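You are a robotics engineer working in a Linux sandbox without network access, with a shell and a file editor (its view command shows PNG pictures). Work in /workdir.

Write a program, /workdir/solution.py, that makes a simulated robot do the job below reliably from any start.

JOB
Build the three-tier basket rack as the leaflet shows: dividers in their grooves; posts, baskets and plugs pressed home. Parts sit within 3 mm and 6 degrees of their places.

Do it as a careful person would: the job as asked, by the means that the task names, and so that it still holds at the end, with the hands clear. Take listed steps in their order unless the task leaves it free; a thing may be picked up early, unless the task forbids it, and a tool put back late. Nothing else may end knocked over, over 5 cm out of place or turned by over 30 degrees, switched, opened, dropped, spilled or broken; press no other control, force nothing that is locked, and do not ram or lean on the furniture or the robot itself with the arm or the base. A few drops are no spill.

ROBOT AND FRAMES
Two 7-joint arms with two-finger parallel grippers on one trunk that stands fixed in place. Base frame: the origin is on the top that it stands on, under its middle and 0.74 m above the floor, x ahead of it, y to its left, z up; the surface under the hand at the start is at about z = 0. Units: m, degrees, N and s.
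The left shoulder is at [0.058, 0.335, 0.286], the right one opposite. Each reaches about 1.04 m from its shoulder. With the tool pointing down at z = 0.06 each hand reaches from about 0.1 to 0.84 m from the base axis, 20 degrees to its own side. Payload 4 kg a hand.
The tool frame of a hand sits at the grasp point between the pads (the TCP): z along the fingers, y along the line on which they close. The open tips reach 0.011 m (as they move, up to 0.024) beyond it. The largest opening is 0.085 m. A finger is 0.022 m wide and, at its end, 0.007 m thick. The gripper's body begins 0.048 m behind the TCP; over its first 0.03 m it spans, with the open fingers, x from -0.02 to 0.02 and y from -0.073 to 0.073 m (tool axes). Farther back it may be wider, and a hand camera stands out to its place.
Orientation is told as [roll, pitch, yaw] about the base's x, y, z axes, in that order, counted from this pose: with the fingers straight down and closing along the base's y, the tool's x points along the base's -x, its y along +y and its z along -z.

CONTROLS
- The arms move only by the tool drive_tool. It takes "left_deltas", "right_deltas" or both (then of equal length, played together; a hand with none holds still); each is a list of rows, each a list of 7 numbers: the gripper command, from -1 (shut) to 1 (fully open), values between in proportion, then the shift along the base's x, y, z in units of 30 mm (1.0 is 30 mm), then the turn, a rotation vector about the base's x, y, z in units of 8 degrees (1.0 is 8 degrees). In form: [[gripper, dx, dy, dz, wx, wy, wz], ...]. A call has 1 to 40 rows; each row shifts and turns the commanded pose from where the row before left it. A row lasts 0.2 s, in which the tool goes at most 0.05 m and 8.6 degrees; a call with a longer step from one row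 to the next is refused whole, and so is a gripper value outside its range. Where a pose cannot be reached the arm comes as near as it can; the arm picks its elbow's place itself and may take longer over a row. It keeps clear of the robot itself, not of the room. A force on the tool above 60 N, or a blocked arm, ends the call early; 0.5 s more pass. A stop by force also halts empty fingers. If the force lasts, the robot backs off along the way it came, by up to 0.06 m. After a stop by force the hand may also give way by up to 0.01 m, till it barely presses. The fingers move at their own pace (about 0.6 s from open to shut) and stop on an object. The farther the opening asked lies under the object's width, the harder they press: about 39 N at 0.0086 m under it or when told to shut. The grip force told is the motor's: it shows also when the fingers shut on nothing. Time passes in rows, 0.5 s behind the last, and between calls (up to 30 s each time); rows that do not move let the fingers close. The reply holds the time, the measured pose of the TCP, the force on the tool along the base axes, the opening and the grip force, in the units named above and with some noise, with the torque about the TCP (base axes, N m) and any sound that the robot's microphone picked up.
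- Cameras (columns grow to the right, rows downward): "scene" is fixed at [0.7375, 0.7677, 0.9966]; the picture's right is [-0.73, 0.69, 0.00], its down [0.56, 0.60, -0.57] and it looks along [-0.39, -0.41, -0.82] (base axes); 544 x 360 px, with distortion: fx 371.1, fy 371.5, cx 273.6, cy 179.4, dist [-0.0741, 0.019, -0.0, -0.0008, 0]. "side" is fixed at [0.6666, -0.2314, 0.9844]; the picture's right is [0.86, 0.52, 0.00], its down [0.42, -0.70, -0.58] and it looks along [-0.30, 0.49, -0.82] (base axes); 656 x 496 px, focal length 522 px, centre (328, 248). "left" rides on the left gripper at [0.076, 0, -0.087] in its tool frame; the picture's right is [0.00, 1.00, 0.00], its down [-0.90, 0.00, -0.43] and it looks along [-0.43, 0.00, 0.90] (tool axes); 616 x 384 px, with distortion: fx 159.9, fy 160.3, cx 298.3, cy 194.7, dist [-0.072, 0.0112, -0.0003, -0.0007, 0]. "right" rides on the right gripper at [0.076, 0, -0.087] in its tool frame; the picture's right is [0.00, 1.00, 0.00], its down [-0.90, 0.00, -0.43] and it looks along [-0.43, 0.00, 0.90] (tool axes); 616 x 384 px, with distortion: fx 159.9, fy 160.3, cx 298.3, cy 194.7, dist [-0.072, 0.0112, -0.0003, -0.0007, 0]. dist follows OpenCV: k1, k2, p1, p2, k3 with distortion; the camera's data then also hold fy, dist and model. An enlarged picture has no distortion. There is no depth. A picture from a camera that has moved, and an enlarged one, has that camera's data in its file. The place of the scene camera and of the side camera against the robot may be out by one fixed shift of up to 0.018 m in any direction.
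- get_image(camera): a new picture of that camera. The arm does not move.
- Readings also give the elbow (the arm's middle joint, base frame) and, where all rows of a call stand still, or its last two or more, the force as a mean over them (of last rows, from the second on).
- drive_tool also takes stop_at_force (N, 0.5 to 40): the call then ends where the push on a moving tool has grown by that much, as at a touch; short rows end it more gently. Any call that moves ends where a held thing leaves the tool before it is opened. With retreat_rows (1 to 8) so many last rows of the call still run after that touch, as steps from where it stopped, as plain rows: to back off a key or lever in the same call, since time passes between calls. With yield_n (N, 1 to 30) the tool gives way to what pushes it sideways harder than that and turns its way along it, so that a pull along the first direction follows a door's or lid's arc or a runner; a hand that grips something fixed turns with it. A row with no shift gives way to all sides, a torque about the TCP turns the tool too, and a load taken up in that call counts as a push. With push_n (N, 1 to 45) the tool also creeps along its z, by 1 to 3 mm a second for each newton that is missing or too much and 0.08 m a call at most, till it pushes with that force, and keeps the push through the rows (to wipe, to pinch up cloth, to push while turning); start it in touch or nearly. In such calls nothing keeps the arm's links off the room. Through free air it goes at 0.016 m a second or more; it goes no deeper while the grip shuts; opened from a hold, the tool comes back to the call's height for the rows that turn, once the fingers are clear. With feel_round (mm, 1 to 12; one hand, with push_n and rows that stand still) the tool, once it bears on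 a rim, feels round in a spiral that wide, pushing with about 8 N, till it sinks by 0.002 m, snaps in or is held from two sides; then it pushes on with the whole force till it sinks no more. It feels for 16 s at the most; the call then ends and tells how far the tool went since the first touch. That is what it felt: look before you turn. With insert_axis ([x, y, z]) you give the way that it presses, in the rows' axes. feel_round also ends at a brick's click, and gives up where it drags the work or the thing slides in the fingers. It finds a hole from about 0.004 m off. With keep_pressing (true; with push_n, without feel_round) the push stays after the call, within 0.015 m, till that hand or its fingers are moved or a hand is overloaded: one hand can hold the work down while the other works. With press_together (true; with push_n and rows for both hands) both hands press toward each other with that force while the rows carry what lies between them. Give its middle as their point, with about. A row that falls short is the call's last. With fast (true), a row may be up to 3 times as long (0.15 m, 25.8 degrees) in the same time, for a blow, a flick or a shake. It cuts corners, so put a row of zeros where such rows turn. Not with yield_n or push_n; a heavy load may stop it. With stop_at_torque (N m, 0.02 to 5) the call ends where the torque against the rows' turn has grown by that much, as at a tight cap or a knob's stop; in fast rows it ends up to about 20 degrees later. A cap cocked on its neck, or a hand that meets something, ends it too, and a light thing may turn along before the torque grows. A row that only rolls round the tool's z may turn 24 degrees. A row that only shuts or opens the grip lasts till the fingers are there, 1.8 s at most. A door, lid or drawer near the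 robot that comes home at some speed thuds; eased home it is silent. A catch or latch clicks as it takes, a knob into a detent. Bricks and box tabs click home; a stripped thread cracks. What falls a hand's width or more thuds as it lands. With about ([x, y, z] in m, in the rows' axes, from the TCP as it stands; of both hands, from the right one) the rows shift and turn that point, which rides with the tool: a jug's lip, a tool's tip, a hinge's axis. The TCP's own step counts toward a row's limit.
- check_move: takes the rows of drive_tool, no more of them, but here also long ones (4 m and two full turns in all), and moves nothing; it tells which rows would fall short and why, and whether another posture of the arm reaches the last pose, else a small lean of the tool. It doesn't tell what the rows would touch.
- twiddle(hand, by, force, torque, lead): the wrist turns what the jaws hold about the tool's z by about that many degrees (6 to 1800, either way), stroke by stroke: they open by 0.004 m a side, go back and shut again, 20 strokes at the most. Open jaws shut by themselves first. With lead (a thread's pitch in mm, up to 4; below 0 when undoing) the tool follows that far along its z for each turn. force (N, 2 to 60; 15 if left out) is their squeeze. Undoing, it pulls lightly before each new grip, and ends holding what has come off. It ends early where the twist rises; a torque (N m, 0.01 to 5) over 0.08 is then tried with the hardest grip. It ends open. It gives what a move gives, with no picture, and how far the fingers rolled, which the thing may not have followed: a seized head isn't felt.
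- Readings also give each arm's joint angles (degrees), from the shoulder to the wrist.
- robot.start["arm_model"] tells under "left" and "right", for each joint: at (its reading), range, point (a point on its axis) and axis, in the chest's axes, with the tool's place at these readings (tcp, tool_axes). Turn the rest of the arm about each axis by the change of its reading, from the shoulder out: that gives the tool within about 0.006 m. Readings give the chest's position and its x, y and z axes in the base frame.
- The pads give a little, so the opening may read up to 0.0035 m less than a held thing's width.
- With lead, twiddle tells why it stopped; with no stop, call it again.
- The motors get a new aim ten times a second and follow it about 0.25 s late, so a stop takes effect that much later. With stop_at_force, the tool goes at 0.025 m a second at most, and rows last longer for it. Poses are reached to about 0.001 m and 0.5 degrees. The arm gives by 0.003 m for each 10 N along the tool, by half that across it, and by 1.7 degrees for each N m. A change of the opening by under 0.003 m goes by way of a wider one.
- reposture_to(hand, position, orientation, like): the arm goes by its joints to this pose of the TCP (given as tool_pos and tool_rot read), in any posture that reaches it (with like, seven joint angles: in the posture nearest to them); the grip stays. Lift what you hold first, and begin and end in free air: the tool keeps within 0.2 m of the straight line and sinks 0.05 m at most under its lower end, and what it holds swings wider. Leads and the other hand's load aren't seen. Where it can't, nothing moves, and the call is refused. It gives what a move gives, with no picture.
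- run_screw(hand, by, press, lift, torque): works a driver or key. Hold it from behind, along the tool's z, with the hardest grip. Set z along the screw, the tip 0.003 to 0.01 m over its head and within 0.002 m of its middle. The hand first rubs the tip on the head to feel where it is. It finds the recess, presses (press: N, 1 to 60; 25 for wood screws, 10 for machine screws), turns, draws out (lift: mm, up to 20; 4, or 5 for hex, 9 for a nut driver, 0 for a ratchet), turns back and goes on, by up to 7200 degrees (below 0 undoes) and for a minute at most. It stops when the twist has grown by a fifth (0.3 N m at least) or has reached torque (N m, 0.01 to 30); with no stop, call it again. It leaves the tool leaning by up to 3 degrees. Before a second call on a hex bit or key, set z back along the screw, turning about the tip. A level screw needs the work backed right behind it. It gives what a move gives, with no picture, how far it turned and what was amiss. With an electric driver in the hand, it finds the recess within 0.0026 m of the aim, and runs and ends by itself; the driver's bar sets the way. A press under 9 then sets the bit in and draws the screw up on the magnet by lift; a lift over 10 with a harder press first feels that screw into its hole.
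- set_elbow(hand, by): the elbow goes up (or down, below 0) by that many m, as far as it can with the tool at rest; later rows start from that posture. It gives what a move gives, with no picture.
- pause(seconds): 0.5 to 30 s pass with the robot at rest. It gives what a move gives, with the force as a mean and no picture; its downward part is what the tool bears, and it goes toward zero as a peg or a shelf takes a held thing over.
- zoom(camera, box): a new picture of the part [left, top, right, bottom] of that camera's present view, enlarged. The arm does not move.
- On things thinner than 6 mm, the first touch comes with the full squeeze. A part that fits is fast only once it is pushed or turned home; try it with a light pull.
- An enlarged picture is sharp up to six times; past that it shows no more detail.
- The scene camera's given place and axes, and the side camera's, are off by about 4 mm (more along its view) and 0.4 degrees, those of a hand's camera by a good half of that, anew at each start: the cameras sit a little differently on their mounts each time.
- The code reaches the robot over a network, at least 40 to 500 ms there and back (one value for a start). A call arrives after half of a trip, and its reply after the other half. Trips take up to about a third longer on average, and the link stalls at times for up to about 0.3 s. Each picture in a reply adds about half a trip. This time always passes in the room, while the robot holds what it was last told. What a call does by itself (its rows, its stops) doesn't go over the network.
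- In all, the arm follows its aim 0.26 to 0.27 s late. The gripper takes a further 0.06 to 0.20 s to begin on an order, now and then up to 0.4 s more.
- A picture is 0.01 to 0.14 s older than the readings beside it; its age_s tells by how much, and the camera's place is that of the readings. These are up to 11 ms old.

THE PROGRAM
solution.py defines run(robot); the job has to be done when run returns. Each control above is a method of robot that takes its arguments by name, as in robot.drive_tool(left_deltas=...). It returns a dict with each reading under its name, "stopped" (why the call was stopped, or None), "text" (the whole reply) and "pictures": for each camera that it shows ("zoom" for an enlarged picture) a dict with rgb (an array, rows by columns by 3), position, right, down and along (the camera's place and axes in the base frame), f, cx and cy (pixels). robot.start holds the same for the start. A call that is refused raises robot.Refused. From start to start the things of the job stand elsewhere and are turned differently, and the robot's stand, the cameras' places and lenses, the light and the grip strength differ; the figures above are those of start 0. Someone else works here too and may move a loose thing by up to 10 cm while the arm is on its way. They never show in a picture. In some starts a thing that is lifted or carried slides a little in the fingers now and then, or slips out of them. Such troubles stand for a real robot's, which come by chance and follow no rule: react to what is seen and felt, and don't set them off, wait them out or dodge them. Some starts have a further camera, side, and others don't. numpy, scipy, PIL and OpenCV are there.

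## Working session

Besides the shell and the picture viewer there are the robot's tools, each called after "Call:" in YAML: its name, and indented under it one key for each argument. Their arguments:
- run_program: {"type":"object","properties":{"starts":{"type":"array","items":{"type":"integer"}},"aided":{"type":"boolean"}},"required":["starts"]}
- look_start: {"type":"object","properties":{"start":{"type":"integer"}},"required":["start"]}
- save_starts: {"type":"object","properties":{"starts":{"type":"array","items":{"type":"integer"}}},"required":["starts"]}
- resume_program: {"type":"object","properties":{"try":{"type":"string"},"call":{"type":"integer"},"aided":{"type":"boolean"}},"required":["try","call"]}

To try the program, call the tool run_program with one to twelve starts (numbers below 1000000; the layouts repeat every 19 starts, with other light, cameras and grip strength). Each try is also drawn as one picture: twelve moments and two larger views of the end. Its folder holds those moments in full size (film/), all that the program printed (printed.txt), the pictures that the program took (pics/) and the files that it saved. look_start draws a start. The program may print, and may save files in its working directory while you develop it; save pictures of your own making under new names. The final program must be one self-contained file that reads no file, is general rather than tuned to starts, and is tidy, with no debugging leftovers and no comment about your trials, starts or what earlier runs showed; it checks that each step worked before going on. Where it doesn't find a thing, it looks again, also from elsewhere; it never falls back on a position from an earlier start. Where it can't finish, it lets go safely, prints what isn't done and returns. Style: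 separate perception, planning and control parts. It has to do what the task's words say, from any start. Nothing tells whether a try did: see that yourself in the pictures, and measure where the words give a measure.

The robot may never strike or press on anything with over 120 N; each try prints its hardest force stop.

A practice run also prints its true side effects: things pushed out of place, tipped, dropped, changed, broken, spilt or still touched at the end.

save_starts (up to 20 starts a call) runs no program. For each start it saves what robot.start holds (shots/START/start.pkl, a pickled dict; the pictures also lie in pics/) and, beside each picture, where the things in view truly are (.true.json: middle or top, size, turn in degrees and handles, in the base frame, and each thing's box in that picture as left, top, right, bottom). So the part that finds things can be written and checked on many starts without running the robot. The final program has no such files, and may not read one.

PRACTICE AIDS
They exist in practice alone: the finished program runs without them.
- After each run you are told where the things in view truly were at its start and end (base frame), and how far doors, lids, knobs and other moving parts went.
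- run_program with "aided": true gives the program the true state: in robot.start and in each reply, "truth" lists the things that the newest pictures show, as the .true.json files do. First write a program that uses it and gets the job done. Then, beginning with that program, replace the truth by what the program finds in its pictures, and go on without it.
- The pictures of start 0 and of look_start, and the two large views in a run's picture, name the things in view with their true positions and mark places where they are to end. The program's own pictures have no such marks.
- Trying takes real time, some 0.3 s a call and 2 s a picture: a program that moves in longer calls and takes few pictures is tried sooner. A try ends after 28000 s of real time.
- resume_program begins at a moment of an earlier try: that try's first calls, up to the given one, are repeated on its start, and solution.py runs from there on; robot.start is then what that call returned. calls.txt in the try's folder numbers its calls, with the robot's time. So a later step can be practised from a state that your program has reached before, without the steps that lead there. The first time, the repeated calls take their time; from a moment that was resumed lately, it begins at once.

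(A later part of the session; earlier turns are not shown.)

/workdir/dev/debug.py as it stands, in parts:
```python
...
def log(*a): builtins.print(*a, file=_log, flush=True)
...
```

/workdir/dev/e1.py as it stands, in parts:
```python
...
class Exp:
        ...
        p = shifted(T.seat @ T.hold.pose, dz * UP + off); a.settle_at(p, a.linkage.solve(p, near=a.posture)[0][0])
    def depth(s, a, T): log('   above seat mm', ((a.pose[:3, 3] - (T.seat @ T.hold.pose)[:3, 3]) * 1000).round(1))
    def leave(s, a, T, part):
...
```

View /workdir/runs/011_start15/film.png

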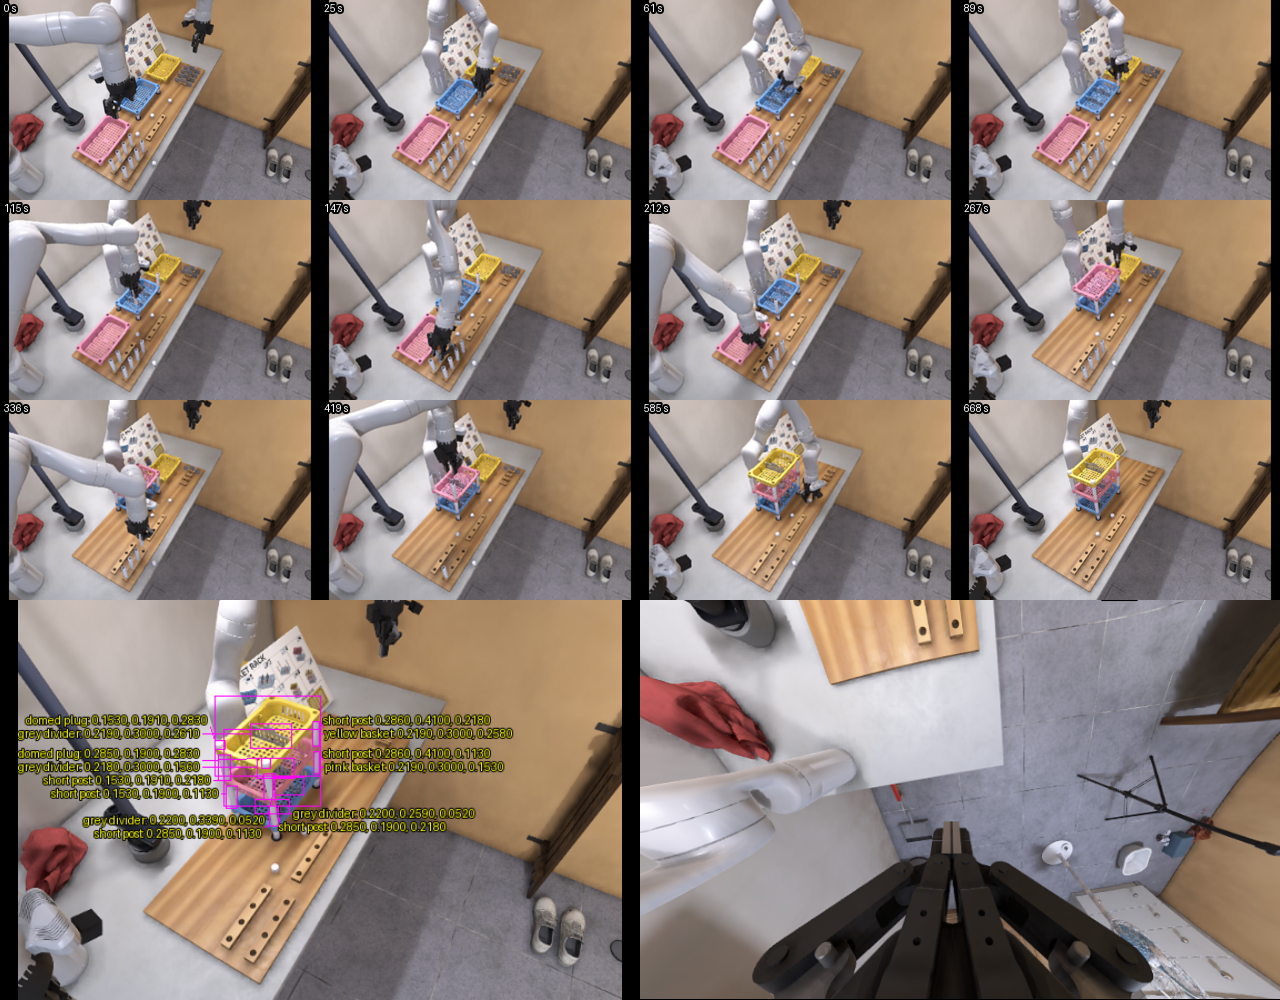

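```bash
cd /workdir && cat > dev/lg <<'EOF'
#!/bin/bash
# dev/lg RUN [width] : compact log
grep -v -e 'stopped in row [0-9]* ([a-z]* hand).: ' -e '>> stopped in row' -e newkeys runs/$1/log.txt | sed -E "s/ T\[[^]]*\]//; s/, 'insert_axis': \[[^]]*\]//; s/stop_at_force/sf/; s/ \{\}//; s/\[ +/[/g; s/  +/ /g; s/STOP:stopped in row.*/STOP/; s/ drive//" | cut -c1-${2:-200}
EOF
for s in 3 5 7 15; do echo "----- $s"; dev/lg 011_start$s 130 | grep -E '===|above|heard|Trace|Trouble|Error' | sed -E 's/ \[\(.*//; s/ above seat mm//; s/ >> heard://; s/ above//' | tr '\n' ' ' | sed 's/===/\n/g'; done
```

```text
----- 3

 PLAN divider [0.385 0.55 0.061] -> [0.218 0.26 0.076]  [0.5 0.8 0. ]  [0.6 0.7 -0.1] 
 PLAN divider [0.385 0.595 0.061] -> [0.218 0.34 0.076]  [-1. -0.1 -0.1]  [-0.9 -0.1 -0.3] 
 PLAN post [0.35 0.033 0.119] -> [0.284 0.41 0.165]  [-0.7 0.4 5. ]  snap  [0.3 0.4 -0.9] 
 PLAN post [0.35 -0.013 0.119] -> [0.284 0.19 0.165]  [-0.2 0. 5.2]  snap  [-0.2 0.5 -0.2] 
 PLAN post [0.35 -0.059 0.119] -> [0.152 0.41 0.165]  [-0.2 0.3 5.5]  snap  [0.7 0.6 0.1] 
 PLAN post [0.35 -0.105 0.119] -> [0.152 0.19 0.165]  [-0.3 -0.5 7. ]  snap  [-0.7 0.9 -0.1] 
 PLAN basket [0.218 -0.005 0.06 ] -> [0.218 0.3 0.177]  [-1.2 0.2 11.2]  [-0.6 0.4 10.2] 
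 PRESS [0.152 0.41 0.177] left 1.991859021201909  [-0. -0.2 12. ]  [0.5 0.3 11.7]  [1.8 1.2 11.2] 
 PRESS [0.284 0.19 0.177] left 0.5928079735012683  [-0.5 -1.1 10. ]  [0.3 -1.1 9.6]  [1.5 -1.7 9.5] 
 PRESS [0.284 0.41 0.177] left 0.3003328447263723  [0.5 -0.5 9.9]  [0.5 -0.6 9.7]  [1.8 0. 9.4] 
 PRESS [0.152 0.19 0.177] left 1.5325349432848487  [-0.2 0.5 9.6]  [-0.3 0. 9.5]  [0.1 -0.9 9.4] 
 PLAN divider [0.385 0.64 0.061] -> [0.218 0.3 0.181]  [0.9 0.4 9.9]  [0.9 0. 9.9] 
 PLAN post [0.415 0.033 0.119] -> [0.152 0.19 0.27 ]  [-0.1 0.1 20.9]  [-0.5 1. 20.5]  thud 
 PLAN post [0.415 -0.013 0.119] -> [0.152 0.41 0.27 ]  [0.4 0.6 22.4]  [1.2 1.4 21.8]  thud, thud 
 PLAN post [0.415 -0.059 0.119] -> [0.284 0.19 0.27 ]  [-0.2 0.4 20.4]  [-0.1 0.7 19.9]  thud, thud 
 PLAN post [0.415 -0.105 0.119] -> [0.284 0.41 0.27 ]  thud  [0.1 0.1 20.2]  [1.5 0.8 19.9]  thud, thud 
 PLAN basket [0.218 0.605 0.06 ] -> [0.218 0.3 0.282]  [0. -0.1 -3.1]  [0.4 0.1 -30.6] 
 PRESS [0.152 0.41 0.282] left 0.40612333396989236  [0.3 0.2 -4.2]  [0.5 0.2 -28.9]  [-0.4 -0.2 -65.1] 
 PRESS [0.284 0.19 0.282] left 0.6434017413114372  [-1.1 0.7 -6.3]  [-0.8 0.5 -34.6]  [-0.3 0.1 -58.6] 
 PRESS [0.284 0.41 0.282] left 0.4303752046805695  [-0.7 -1.1 -3.8]  [-0.3 -0.9 -31.7]  [-0.6 0. -57.4] 
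 PRESS [0.152 0.19 0.282] left 0.6649264331956904  [1. 0.4 -4.1]  [0.7 0.1 -30.3]  [0.8 0.4 -66.4] 
 PLAN divider [0.385 0.685 0.061] -> [0.218 0.3 0.286]  [-0.6 0.4 -5.4]  [1.1 0.2 -12.4] 
 PLAN plug [0.411 0.44 0.035] -> [0.284 0.41 0.295]  [0.6 -0.6 -3.7]  [0.9 -0.7 -38.5] 
 PRESS [0.284 0.41 0.295] left 0.31612781827646913  [-0.9 -0.4 -3.8]  [-0.9 -0.6 -31.9]  [2.1 2. -50.8] 
 PLAN plug [0.459 0.082 0.035] -> [0.152 0.19 0.295]  [-0.4 -0.3 -6.3]  [-0.3 0. -42.3] 
 PRESS [0.152 0.19 0.295] right 0.24207562802284885  [-0.8 -0.6 -4.5]  [-0.3 -0.1 -35. ]  [-0.2 0. -71.2] ----- 5

 PLAN divider [0.385 0.55 0.061] -> [0.218 0.26 0.076]  [-0.2 -0.8 0. ]  [0.1 -0.8 0. ] 
 PLAN divider [0.385 0.595 0.061] -> [0.218 0.34 0.076]  [0.2 0.1 -0.5]  [0.2 0. -0.5] 
 PLAN post [0.35 0.033 0.119] -> [0.284 0.41 0.165]  [-0.1 -0.3 6.2]  snap  [0.7 -0.1 0. ] 
 PLAN post [0.35 -0.013 0.119] -> [0.284 0.19 0.165]  [0.1 -0.1 7.4]  snap  [0.4 0.5 0. ] 
 PLAN post [0.35 -0.059 0.119] -> [0.152 0.41 0.165]  [0.2 0.4 5.7]  snap  [0.3 0.4 -0.7] 
 PLAN post [0.35 -0.105 0.119] -> [0.152 0.19 0.165]  [0.3 -0.3 4.4]  snap  [0.5 0.8 -1.2] 
 PLAN basket [0.218 -0.005 0.06 ] -> [0.218 0.3 0.177]  [-0.6 -0.4 11.6] 
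 PRESS [0.218 0.3 0.132] left 2.114339136272281  [0.6 0.4 12.1]  [0.7 0. 11.7]  [1. -0.1 11.5]  [1.8 -0.1 11.2] 
 PRESS [0.152 0.41 0.177] left 1.859962844368281  [-0.2 -0.5 11.9]  [0.2 -0.1 11.7]  [1. 1.7 11.3] 
 PRESS [0.284 0.19 0.177] left 0.5859802792575667  [0.5 -0.1 9.9]  [1. -0.7 9.6]  [2.1 -0.9 9.4] 
 PRESS [0.284 0.41 0.177] left 0.3154455546404188  [0.7 0.1 9.6]  [0.9 0.6 9.4]  [1.6 0.5 9.3] 
 PRESS [0.152 0.19 0.177] left 1.5097878585666817  [0.4 -0.4 9.7]  [0.3 -0.9 9.5]  [1.1 -1.7 9.3] 
 PLAN divider [0.385 0.64 0.061] -> [0.218 0.3 0.181]  snap  [0.4 -0.1 1.2]  [0.9 -0.2 0.6] 
 PLAN post [0.415 0.033 0.119] -> [0.152 0.19 0.27 ]  [-0.2 -0.2 4.6]  snap  [-0.2 -0.1 -0.8] 
 PLAN post [0.415 -0.013 0.119] -> [0.152 0.41 0.27 ]  [-0.2 -0.3 5.6]  snap  [0.4 0.8 -0.7] 
 PLAN post [0.415 -0.059 0.119] -> [0.284 0.19 0.27 ]  [0.2 1.1 4.9]  snap  [0.3 0.9 -0.6] 
 PLAN post [0.415 -0.105 0.119] -> [0.284 0.41 0.27 ]  [-0.1 -0.5 5.7]  snap  [1.9 -0.2 0.1] 
 PLAN basket [0.218 0.605 0.06 ] -> [0.218 0.3 0.282]  [0.1 -0.1 12.3] 
 PRESS [0.218 0.3 0.237] left 0.14125268385913936  [0.2 0.1 9.9]  [1. 0. 9.6]  [2.9 -0.5 9.6]  [3.8 -0.6 9.4] 
 PRESS [0.152 0.41 0.282] left 0.42310152179678684  [-0.2 0.1 9.7]  [0.4 0.8 9.5]  pop  [1.3 1.8 9. ] 
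 PRESS [0.284 0.19 0.282] left 0.6418742469950027  snap  [0.2 -0.4 9.7]  [0.7 -0.6 9.5]  pop  [1.3 -1.7 9. ]  snap 
 PRESS [0.284 0.41 0.282] left 0.4340692701279769  [0.4 -0.1 9.9]  [1.1 -0.2 9.6]  pop  [2.1 0.2 9. ]  snap 
 PRESS [0.152 0.19 0.282] left 0.6526133636485796  [-0.4 0.4 9.6]  [0. -0.6 9.4]  pop  [0.1 -1.4 8.9] 
 PLAN divider [0.385 0.685 0.061] -> [0.218 0.3 0.286]  snap  snap  [0.6 0.1 0.1]  [0.9 -0.2 0. ] 
 PLAN plug [0.489 -0.167 0.023] -> [0.284 0.19 0.295]  [0.4 -0.2 5.1]  snap  [1. -0.2 -0.1] 
 PRESS [0.284 0.19 0.295] right 0.31223646550598727  [0. 0.3 -0.4]  [0.2 0.2 -0.8]  pop  [0.9 0.9 -1.5] 
 PLAN plug [0.406 0.322 0.035] -> [0.284 0.41 0.295]  [-0.6 -0.5 -2.3]  [0.7 -0.3 -3. ] 
 PRESS [0.284 0.41 0.295] left 0.31910005158221605  [0.3 -0.3 -4.4]  [1.8 0.2 -13.7]  [2.1 0.7 -14.2] ----- 7

 PLAN divider [0.385 0.55 0.061] -> [0.218 0.26 0.076]  [-0.1 0.1 -0.6]  [0.1 0.1 -0.7] 
 PLAN divider [0.385 0.595 0.061] -> [0.218 0.34 0.076]  [0.2 0.2 0.8]  [0.2 0.2 0.7] 
 PLAN post [0.35 0.033 0.119] -> [0.284 0.41 0.165]  [0.6 -0.3 4.8]  snap  [0.2 0.7 -1. ] 
 PLAN post [0.35 -0.013 0.119] -> [0.284 0.19 0.165]  [-0.9 -0.3 5.6]  snap  [-0.4 0.2 -0.5] 
 PLAN post [0.35 -0.059 0.119] -> [0.152 0.41 0.165]  [-0.3 -0.1 7.3]  snap  [-0.4 0.1 -0.4] 
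 PLAN post [0.35 -0.105 0.119] -> [0.152 0.19 0.165]  [0.5 0.2 6.7]  snap  [-0.1 1.4 -0.1] 
 PLAN basket [0.218 -0.005 0.06 ] -> [0.218 0.3 0.177]  [-0.1 0.3 11. ]  [-0.2 0. 9.7] 
 PRESS [0.218 0.3 0.132] left 2.1145915720293855  [1.1 -0.5 12.2]  [0.9 -0.2 11.8]  [1.6 -0.4 11.2]  [2. -0.7 11.2] 
 PRESS [0.152 0.41 0.177] left 1.8584558778524976  [-0.3 0.4 11.9]  [0.2 0.8 11.6]  [0.7 1.6 11.2] 
 PRESS [0.284 0.19 0.177] left 0.5850254657028957  [-1. 0.5 9.7]  [0.2 0. 9.6]  [0.6 -0.8 9.3] 
 PRESS [0.284 0.41 0.177] left 0.38362220935407415  [0.2 0.4 9.9]  [0.3 0.9 9.5]  [1.7 1.1 9.4] 
 PRESS [0.152 0.19 0.177] left 1.468525421080955  [0.2 -0.1 9.5]  [0.4 -0.6 9.4]  [0.8 -1.4 9.2] 
 PLAN divider [0.385 0.64 0.061] -> [0.218 0.3 0.181]  snap  [-1. -0.6 0.4]  [-0.4 0.3 -0.2] 
 PLAN post [0.415 0.033 0.119] -> [0.152 0.19 0.27 ]  [-0.2 1.2 5.4]  snap  [-0.6 0.8 -0.1] 
 PLAN post [0.415 -0.013 0.119] -> [0.152 0.41 0.27 ]  [-0.1 -0.3 3.8]  snap  [0.3 0.2 -1.7] 
 PLAN post [0.415 -0.059 0.119] -> [0.284 0.19 0.27 ]  [0.9 0.8 7.1]  snap  [1.7 1. 0.6] 
 PLAN post [0.415 -0.105 0.119] -> [0.284 0.41 0.27 ]  [-0.8 -0.6 6.6]  snap  [1.1 -0.6 -0. ] 
 PLAN basket [0.218 0.605 0.06 ] -> [0.218 0.3 0.282]  [-0.1 -0.5 10.6]  [0.6 -0.1 9.5] 
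 PRESS [0.218 0.3 0.237] left 0.1333184570845729  [0.1 0.3 10. ]  [1.2 -0.2 9.6]  [2.8 -0.5 9.2]  [3.9 -1.2 9.2] 
 PRESS [0.152 0.41 0.282] left 0.4624922780832206  [-0.5 0.6 9.6]  [0.2 1.1 9.5]  pop  [1.4 2.6 8.8]  snap 
 PRESS [0.284 0.19 0.282] left 0.5947309550109863  [-0.3 -0.9 9.8]  [0.6 -0.9 9.4]  pop  [1.5 -2.3 8.9]  snap 
 PRESS [0.284 0.41 0.282] left 0.4393507435689879  [0.5 0.7 9.8]  [1. 1.1 9.5]  pop  [3.1 1.4 9.1]  snap 
 PRESS [0.152 0.19 0.282] left 0.6463868367003139  [-1.3 0. 9.6]  [-0.6 -1. 9.5]  pop  [1.1 -2.4 8.9]  snap 
 PLAN divider [0.385 0.685 0.061] -> [0.218 0.3 0.286]  snap  [0. -0.3 0.4]  [0.6 -0.3 -0.4] 
 PLAN plug [0.171 0.147 0.035] -> [0.284 0.19 0.295]  [0.6 -0. 2.2]  [0.8 -0.5 1.8] 
 PRESS [0.284 0.19 0.295] left 0.3603195848041597  [0.5 -1.1 -3.4]  [0.4 -1.1 -13.5]  pop  [1.6 -1.9 -14.1] 
 PLAN plug [0.488 -0.151 0.023] -> [0.152 0.19 0.295]  [0. -0.5 4.2]  snap  [-1. 0. -1.1] 
 PRESS [0.152 0.19 0.295] right 0.21409567497747042  [0.3 -0.6 0.7]  [-0.4 -0.5 -1.1]  [0.3 0. -1.4] ----- 15

 PLAN divider [0.385 0.55 0.061] -> [0.218 0.26 0.076]  [0.2 -0.5 -0.2]  [0.3 -0.5 -0.2] 
 PLAN divider [0.385 0.595 0.061] -> [0.218 0.34 0.076]  [0.3 0.1 0.3]  [0.3 0.1 0.3] 
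 PLAN post [0.35 0.033 0.119] -> [0.284 0.41 0.165]  [0.5 -0.1 6.3]  snap  [0.8 0. 0.2] 
 PLAN post [0.35 -0.013 0.119] -> [0.284 0.19 0.165]  [0. -0.1 5. ]  snap  [0.6 0.8 -0.5] 
 PLAN post [0.35 -0.059 0.119] -> [0.152 0.41 0.165]  [0.1 -0.3 5.8]  snap  [0.4 0.3 -0.3] 
 PLAN post [0.35 -0.105 0.119] -> [0.152 0.19 0.165]  [0.4 0.2 6.5]  snap  [0.7 0.9 -0.6] 
 PLAN basket [0.218 -0.005 0.06 ] -> [0.218 0.3 0.177]  [-0.8 0.1 12.2] 
 PRESS [0.152 0.41 0.177] left 1.9943510288980941  [-0.2 -0.2 12. ]  [0.8 0.8 11.6]  [1.7 1.4 11. ] 
 PRESS [0.284 0.19 0.177] left 0.5941445766345801  [0.5 -0.4 9.5]  [0.6 -0.5 9.4]  [1.9 -1.4 9.3] 
 PRESS [0.284 0.41 0.177] left 0.2872095320423306  [0.4 0. 10. ]  [1.2 0.4 9.7]  [1.5 0.7 9.5] 
 PRESS [0.152 0.19 0.177] left 1.5497700513293977  [0.1 0.3 9.6]  [0.8 -1. 9.4]  [1.5 -1.9 9.5] 
 PLAN divider [0.385 0.64 0.061] -> [0.218 0.3 0.181]  snap  [-0.2 -0.3 11.3]  [0.6 -0.1 8.9] 
 PLAN post [0.415 0.033 0.119] -> [0.152 0.19 0.27 ]  [-0.1 -0.2 5.8]  snap  [-0.3 0.6 0.3] 
 PLAN post [0.415 -0.013 0.119] -> [0.152 0.41 0.27 ]  [-0.1 -0.2 6.8]  snap  [0.5 0.5 1.1] 
 PLAN post [0.415 -0.059 0.119] -> [0.284 0.19 0.27 ]  [-0.2 -0.5 4.2]  snap  [0.5 0.1 -0.8] 
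 PLAN post [0.415 -0.105 0.119] -> [0.284 0.41 0.27 ]  [0.2 -0.2 5.6]  snap  [1.2 0.7 -0. ] 
 PLAN basket [0.218 0.605 0.06 ] -> [0.218 0.3 0.282]  [0.5 -0.4 19.3] 
 PRESS [0.152 0.41 0.282] left 0.42044412493709227  [-0. 0.2 9.5]  [0.6 0.5 9.3]  pop  [1.7 1.8 8.8]  snap 
 PRESS [0.284 0.19 0.282] left 0.6273524867899699  [0.1 -0.4 9.7]  [1.1 -0.5 9.6]  pop  [1.6 -0.8 8.8]  snap 
 PRESS [0.284 0.41 0.282] left 0.43899362106127504  [-0.2 0.2 9.7]  [0.5 0.4 9.6]  pop  [2.1 0.4 9. ]  snap 
 PRESS [0.152 0.19 0.282] left 0.6448998214950967  [0.1 0. 9.5]  [0.9 -0.8 9.5]  pop  [1.2 -1.9 8.9] 
 PLAN divider [0.385 0.685 0.061] -> [0.218 0.3 0.286]  snap  snap  [0.3 0. 0.9]  [0.7 -0.2 0.2] 
 PLAN plug [0.381 0.376 0.035] -> [0.284 0.19 0.295]  [-0.2 0. 4.8]  snap  [1.5 -1. -0.3] 
 PRESS [0.284 0.19 0.295] left 0.32150424448863535  [-0.1 -0.2 -0.3]  [0.2 -0.5 -0.7]  pop  [2.3 -1. -1.8] 
 PLAN plug [0.487 0.01 0.023] -> [0.152 0.19 0.295]  [0.2 0. 4.9]  snap  [0.5 0.5 -0.3] 
 PRESS [0.152 0.19 0.295] right 0.3146640609462893  [0.6 0.2 -0.3]  [0.3 0.5 -0.8]  [-0.1 0.5 -1.6] 
```

```bash
cd /workdir && dev/lg 011_start15 420 | awk '/PLAN basket/{c++} c==1' | grep -v 'repos err' | sed -E "s/\('(divider|rt post)'[^)]*\)(, )?//g" | cut -c1-200 | sed -n '1,58p' | grep -v above; dev/lg 011_start15 200 | awk '/PLAN divider/{c++} c==3' | head -12
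```

```text
=== PLAN basket [0.218 -0.005 0.06 ] -> [0.218 0.3 0.177] [('left', 0.88, 0.0), ('right', 0.78, 0.0)] [55. 27. 0. 112. 0. 41. 35.] [70. 58. 0. 25. -0. 96. 20.] cpu 0.6
#91 t=202.9 r g=0.05 d=[0. 0. 0.] n=1 -> [0.1526, 0.1898, 0.2051] [-0.1, 0.0, -89.9] F[0.5, 0.2, -0.3] w=0.0441 
#94 t=211.8 r g=0.05 d=[0. 0. -65.] n=17 {'sf': 6} -> [0.2889, -0.0051, 0.0498] [-0.1, 0.0, -89.9] F[0.2, -0.3, 0.4] w=0.0441 
#95 t=213.5 r g=-1.00 d=[0. 0. 0.] n=1 -> [0.2886, -0.0051, 0.0509] [-0.3, 0.0, -89.9] F[0.6, -0.3, 1.2] w=0.0243 
#96 t=216.2 r g=-1.00 d=[0. 0. 65.] n=9 -> [0.2891, -0.0054, 0.115] [0.0, 0.1, -89.9] F[-0.6, -0.1, -0.8] w=0.0243 
#101 zoom {'camera': 'scene', 'box': [138, 81, 319, 201]}
TRUTH [(' basket', [0.224, 0.3, 0.176], 90.0, 1, [0.151, 0.201]), ('rt post', [0.285, 0.41, 0.113], 120.0, 0, [0.06, 0.
#102 t=227.3 r g=-1.00 d=[0. 0. -28.] n=7 {'sf': 4} -> [0.2882, 0.3001, 0.1792] [-0.4, 0.0, -89.9] F[0.4, -0.5, -0.1] w=0.0243 STOP
#103 zoom {'camera': 'scene', 'box': [138, 81, 319, 201]}
TRUTH [(' basket', [0.223, 0.3, 0.164], 90.0, 0, [0.139, 0.188]), ('rt post', [0.285, 0.41, 0.113], 120.0, 0, [0.06, 0.
#104 t=229.3 r g=0.05 d=[0. 0. 0.] n=1 -> [0.2891, 0.3004, 0.179] [-0.3, 0.0, -89.9] F[-0.2, 0.2, 0.0] w=0.044 
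#105 t=231.3 r g=0.05 d=[0. 0. 65.] n=6 -> [0.2887, 0.3002, 0.2428] [-0.3, 0.1, -89.9] F[0.3, -0.3, 0.1] w=0.044 
#106 zoom {'camera': 'scene', 'box': [138, 81, 319, 201]}
TRUTH [(' basket', [0.223, 0.301, 0.163], 90.0, 0, [0.139, 0.187]), ('rt post', [0.285, 0.41, 0.113], 120.0, 0, [0.06, 
=== PRESS [0.152 0.41 0.177] left 1.9943510288980941
#109 t=238.9 l g=-1.00 d=[0. 0. 0.] n=1 -> [0.3598, 0.66, 0.3599] [0.2, -0.1, -130.0] F[0.3, -0.1, 0.4] w=0.0001 
#112 t=245.6 l g=-1.00 d=[0. 0. -34.] n=9 {'sf': 3} -> [0.1561, 0.4123, 0.2125] [-0.2, -12.1, -149.8] F[-1.4, -0.9, 0.4] w=0.0001 STOP
#113 t=247.7 l g=-1.00 d=[0. 0. 0.] n=6 {'push_n': 12} -> [0.1571, 0.4133, 0.2121] [-0.4, -11.9, -149.8] F[-1.2, -0.5, 12.0] w=0.0001 
#114 t=249.7 l g=-1.00 d=[0. 0. 0.] n=6 {'push_n': 25} -> [0.158, 0.4139, 0.2115] [-0.6, -11.6, -149.7] F[-3.1, -0.5, 24.2] w=0.0001 
#115 t=251.1 l g=-1.00 d=[0. 0. 35.] n=3 -> [0.1562, 0.4129, 0.2389] [-0.1, -12.0, -149.8] F[-0.5, -0.5, -0.2] w=0.0001 
=== PRESS [0.284 0.19 0.177] left 0.5941445766345801
#118 t=258.5 l g=-1.00 d=[0. 0. -34.] n=9 {'sf': 3} -> [0.2845, 0.1896, 0.2105] [0.0, 0.1, -179.9] F[0.3, -0.3, 0.7] w=0.0001 STOP
#119 t=260.5 l g=-1.00 d=[0. 0. 0.] n=6 {'push_n': 12} -> [0.2846, 0.1895, 0.2104] [0.1, 0.3, -179.9] F[0.3, 0.3, 12.0] w=0.0001 
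#120 t=262.6 l g=-1.00 d=[0. 0. 0.] n=6 {'push_n': 25} -> [0.2859, 0.1886, 0.2103] [0.2, 0.4, -179.9] F[-1.6, 1.0, 24.7] w=0.0001 
#121 t=264.1 l g=-1.00 d=[0. 0. 35.] n=3 -> [0.2844, 0.1905, 0.2354] [0.1, 0.2, -179.9] F[0.7, -0.7, 0.6] w=0.0001 
=== PRESS [0.284 0.41 0.177] left 0.2872095320423306
#123 t=268.9 l g=-1.00 d=[0. 0. -34.] n=9 {'sf': 3} -> [0.2844, 0.41, 0.211] [0.2, -0.2, -150.0] F[0.0, 0.0, 0.3] w=0.0001 STOP
#124 t=270.9 l g=-1.00 d=[0. 0. 0.] n=6 {'push_n': 12} -> [0.2852, 0.4104, 0.2107] [0.2, -0.1, -150.0] F[-1.1, -0.9, 13.0] w=0.0001 
#125 t=272.9 l g=-1.00 d=[0. 0. 0.] n=6 {'push_n': 25} -> [0.2855, 0.4107, 0.2105] [0.3, -0.1, -150.0] F[-1.2, -1.7, 20.7] w=0.0001 
#126 t=274.3 l g=-1.00 d=[0. 0. 35.] n=3 -> [0.284, 0.41, 0.2362] [0.2, -0.1, -150.0] F[0.1, -1.1, -0.3] w=0.0001 
=== PRESS [0.152 0.19 0.177] left 1.5497700513293977
#129 t=282.0 l g=-1.00 d=[0. 0. -34.] n=9 {'sf': 3} -> [0.1521, 0.1903, 0.2106] [-0.1, -0.2, 90.0] F[0.4, 0.5, 1.2] w=0.0001 STOP
#130 t=284.1 l g=-1.00 d=[0. 0. 0.] n=6 {'push_n': 12} -> [0.1528, 0.189, 0.2104] [-0.2, -0.1, 90.1] F[-1.1, 1.3, 11.9] w=0.0001 
#131 t=286.1 l g=-1.00 d=[0. 0. 0.] n=6 {'push_n': 25} -> [0.1535, 0.1881, 0.2105] [-0.3, -0.1, 90.1] F[-1.8, 0.7, 25.3] w=0.0001 
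#132 t=287.6 l g=-1.00 d=[0. 0. 35.] n=3 -> [0.152, 0.19, 0.2356] [-0.2, -0.1, 90.0] F[0.6, 0.0, -0.8] w=0.0001 
#133 zoom {'camera': 'scene', 'box': [138, 81, 319, 201]}
TRUTH [(' basket', [0.226, 0.301, 0.163], 90.0, 0, [0.139, 0.187]), ('rt post', [0.285, 0.411, 0.113], 120.0, 0, [0.06, 
=== PLAN divider [0.385 0.64 0.061] -> [0.218 0.3 0.181] [('left', 1.46, 0.4)] [-39. 36. 0. 94. 7. 58. 35.] [8. -8. 0. 128. -1. 70. -7.] cpu 0.6
#134 t=289.7 l g=-0.48 d=[0. 0. 0.] n=1 -> [0.1522, 0.19, 0.2355] [-0.1, -0.2, 90.0] F[0.1, -1.0, 0.9] w=0.0223 
#137 t=299.8 l g=-0.48 d=[0. 0. -60.] n=15 {'sf': 6} -> [0.3849, 0.64, 0.0598] [0.0, -10.0, 179.9] F[0.3, 0.1, -0.2] w=0.0223 
#138 t=301.2 l g=-1.00 d=[0. 0. 0.] n=1 -> [0.3851, 0.6401, 0.0602] [0.0, -10.0, 179.9] F[0.1, -0.5, 0.0] w=0.0025 
#139 t=303.6 l g=-1.00 d=[0. 0. 60.] n=8 -> [0.3854, 0.6398, 0.1198] [0.0, -10.0, 179.9] F[0.4, 0.2, -0.3] w=0.0025 
#143 zoom {'camera': 'side', 'box': [166, 175, 330, 299]}
TRUTH [(' basket', [0.222, 0.301, 0.163], 90.0, 0, [0.139, 0.187]), ('rt post', [0.285, 0.19, 0.113], 75.0, 0, [0.06, 0.
#144 t=313.6 l g=-1.00 d=[0. 0. -46.] n=12 {'sf': 5} -> [0.2178, 0.2997, 0.1913] [0.2, -9.9, 179.9] F[-1.0, 0.4, -0.6] w=0.0025 STOP
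=== PLAN divider [0.385 0.64 0.061] -> [0.218 0.3 0.181] [('left', 1.46, 0.4)] [-39. 36. 0. 94. 7. 58. 35.] [8. -8. 0. 128. -1. 70. -7.] cpu 0.6
#134 t=289.7 l g=-0.48 d=[0. 0. 0.] n=1 -> [0.1522, 0.19, 0.2355] [-0.1, -0.2, 90.0] F[0.1, -1.0, 0.9] w=0.0223 
#135 t=292.9 l repos err=[-0.1 0.4 -0.4] dq=1.6 -> [0.3753, 0.3002, 0.2161] [0.2, -4.9, 135.4] F[0.2, 0.1, 0.2] w=0.0223 
#136 t=296.0 l repos err=[-0.1 0.3 0.1] dq=0.4 -> [0.3849, 0.6403, 0.1201] [0.0, -10.0, 180.0] F[-0.6, -0.5, 0.5] w=0.0223 
#137 t=299.8 l g=-0.48 d=[0. 0. -60.] n=15 {'sf': 6} -> [0.3849, 0.64, 0.0598] [0.0, -10.0, 179.9] F[0.3, 0.1, -0.2] w=0.0223 
#138 t=301.2 l g=-1.00 d=[0. 0. 0.] n=1 -> [0.3851, 0.6401, 0.0602] [0.0, -10.0, 179.9] F[0.1, -0.5, 0.0] w=0.0025 
#139 t=303.6 l g=-1.00 d=[0. 0. 60.] n=8 -> [0.3854, 0.6398, 0.1198] [0.0, -10.0, 179.9] F[0.4, 0.2, -0.3] w=0.0025 
#140 t=305.9 l repos err=[-0.6 0.4 0.1] dq=0.1 -> [0.385, 0.6401, 0.2299] [0.0, -10.0, 179.9] F[0.8, -1.1, 0.0] w=0.0025 
#141 t=309.1 l repos err=[0.1 -0.3 0.4] dq=1.9 -> [0.2181, 0.2997, 0.2404] [0.2, -9.8, 179.9] F[0.2, -1.2, -0.2] w=0.0025 
#142 t=310.4 l repos err=[-0.5 0.2 0.7] dq=0.3 -> [0.2175, 0.3002, 0.2207] [0.2, -9.8, 179.9] F[1.3, -0.7, 0.3] w=0.0025 
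#143 zoom {'camera': 'side', 'box': [166, 175, 330, 299]}
TRUTH [('divider', [0.219, 0.26, 0.052], -90.0, 0, [0.027, 0.076]), ('divider', [0.219, 0.341, 0.052], 90.0, 0, [0.027, 0.076]), ('divider', [0.217, 0.3, 0.189], 90.0, 3, [0.161, 0.217]), (' basket', 
```

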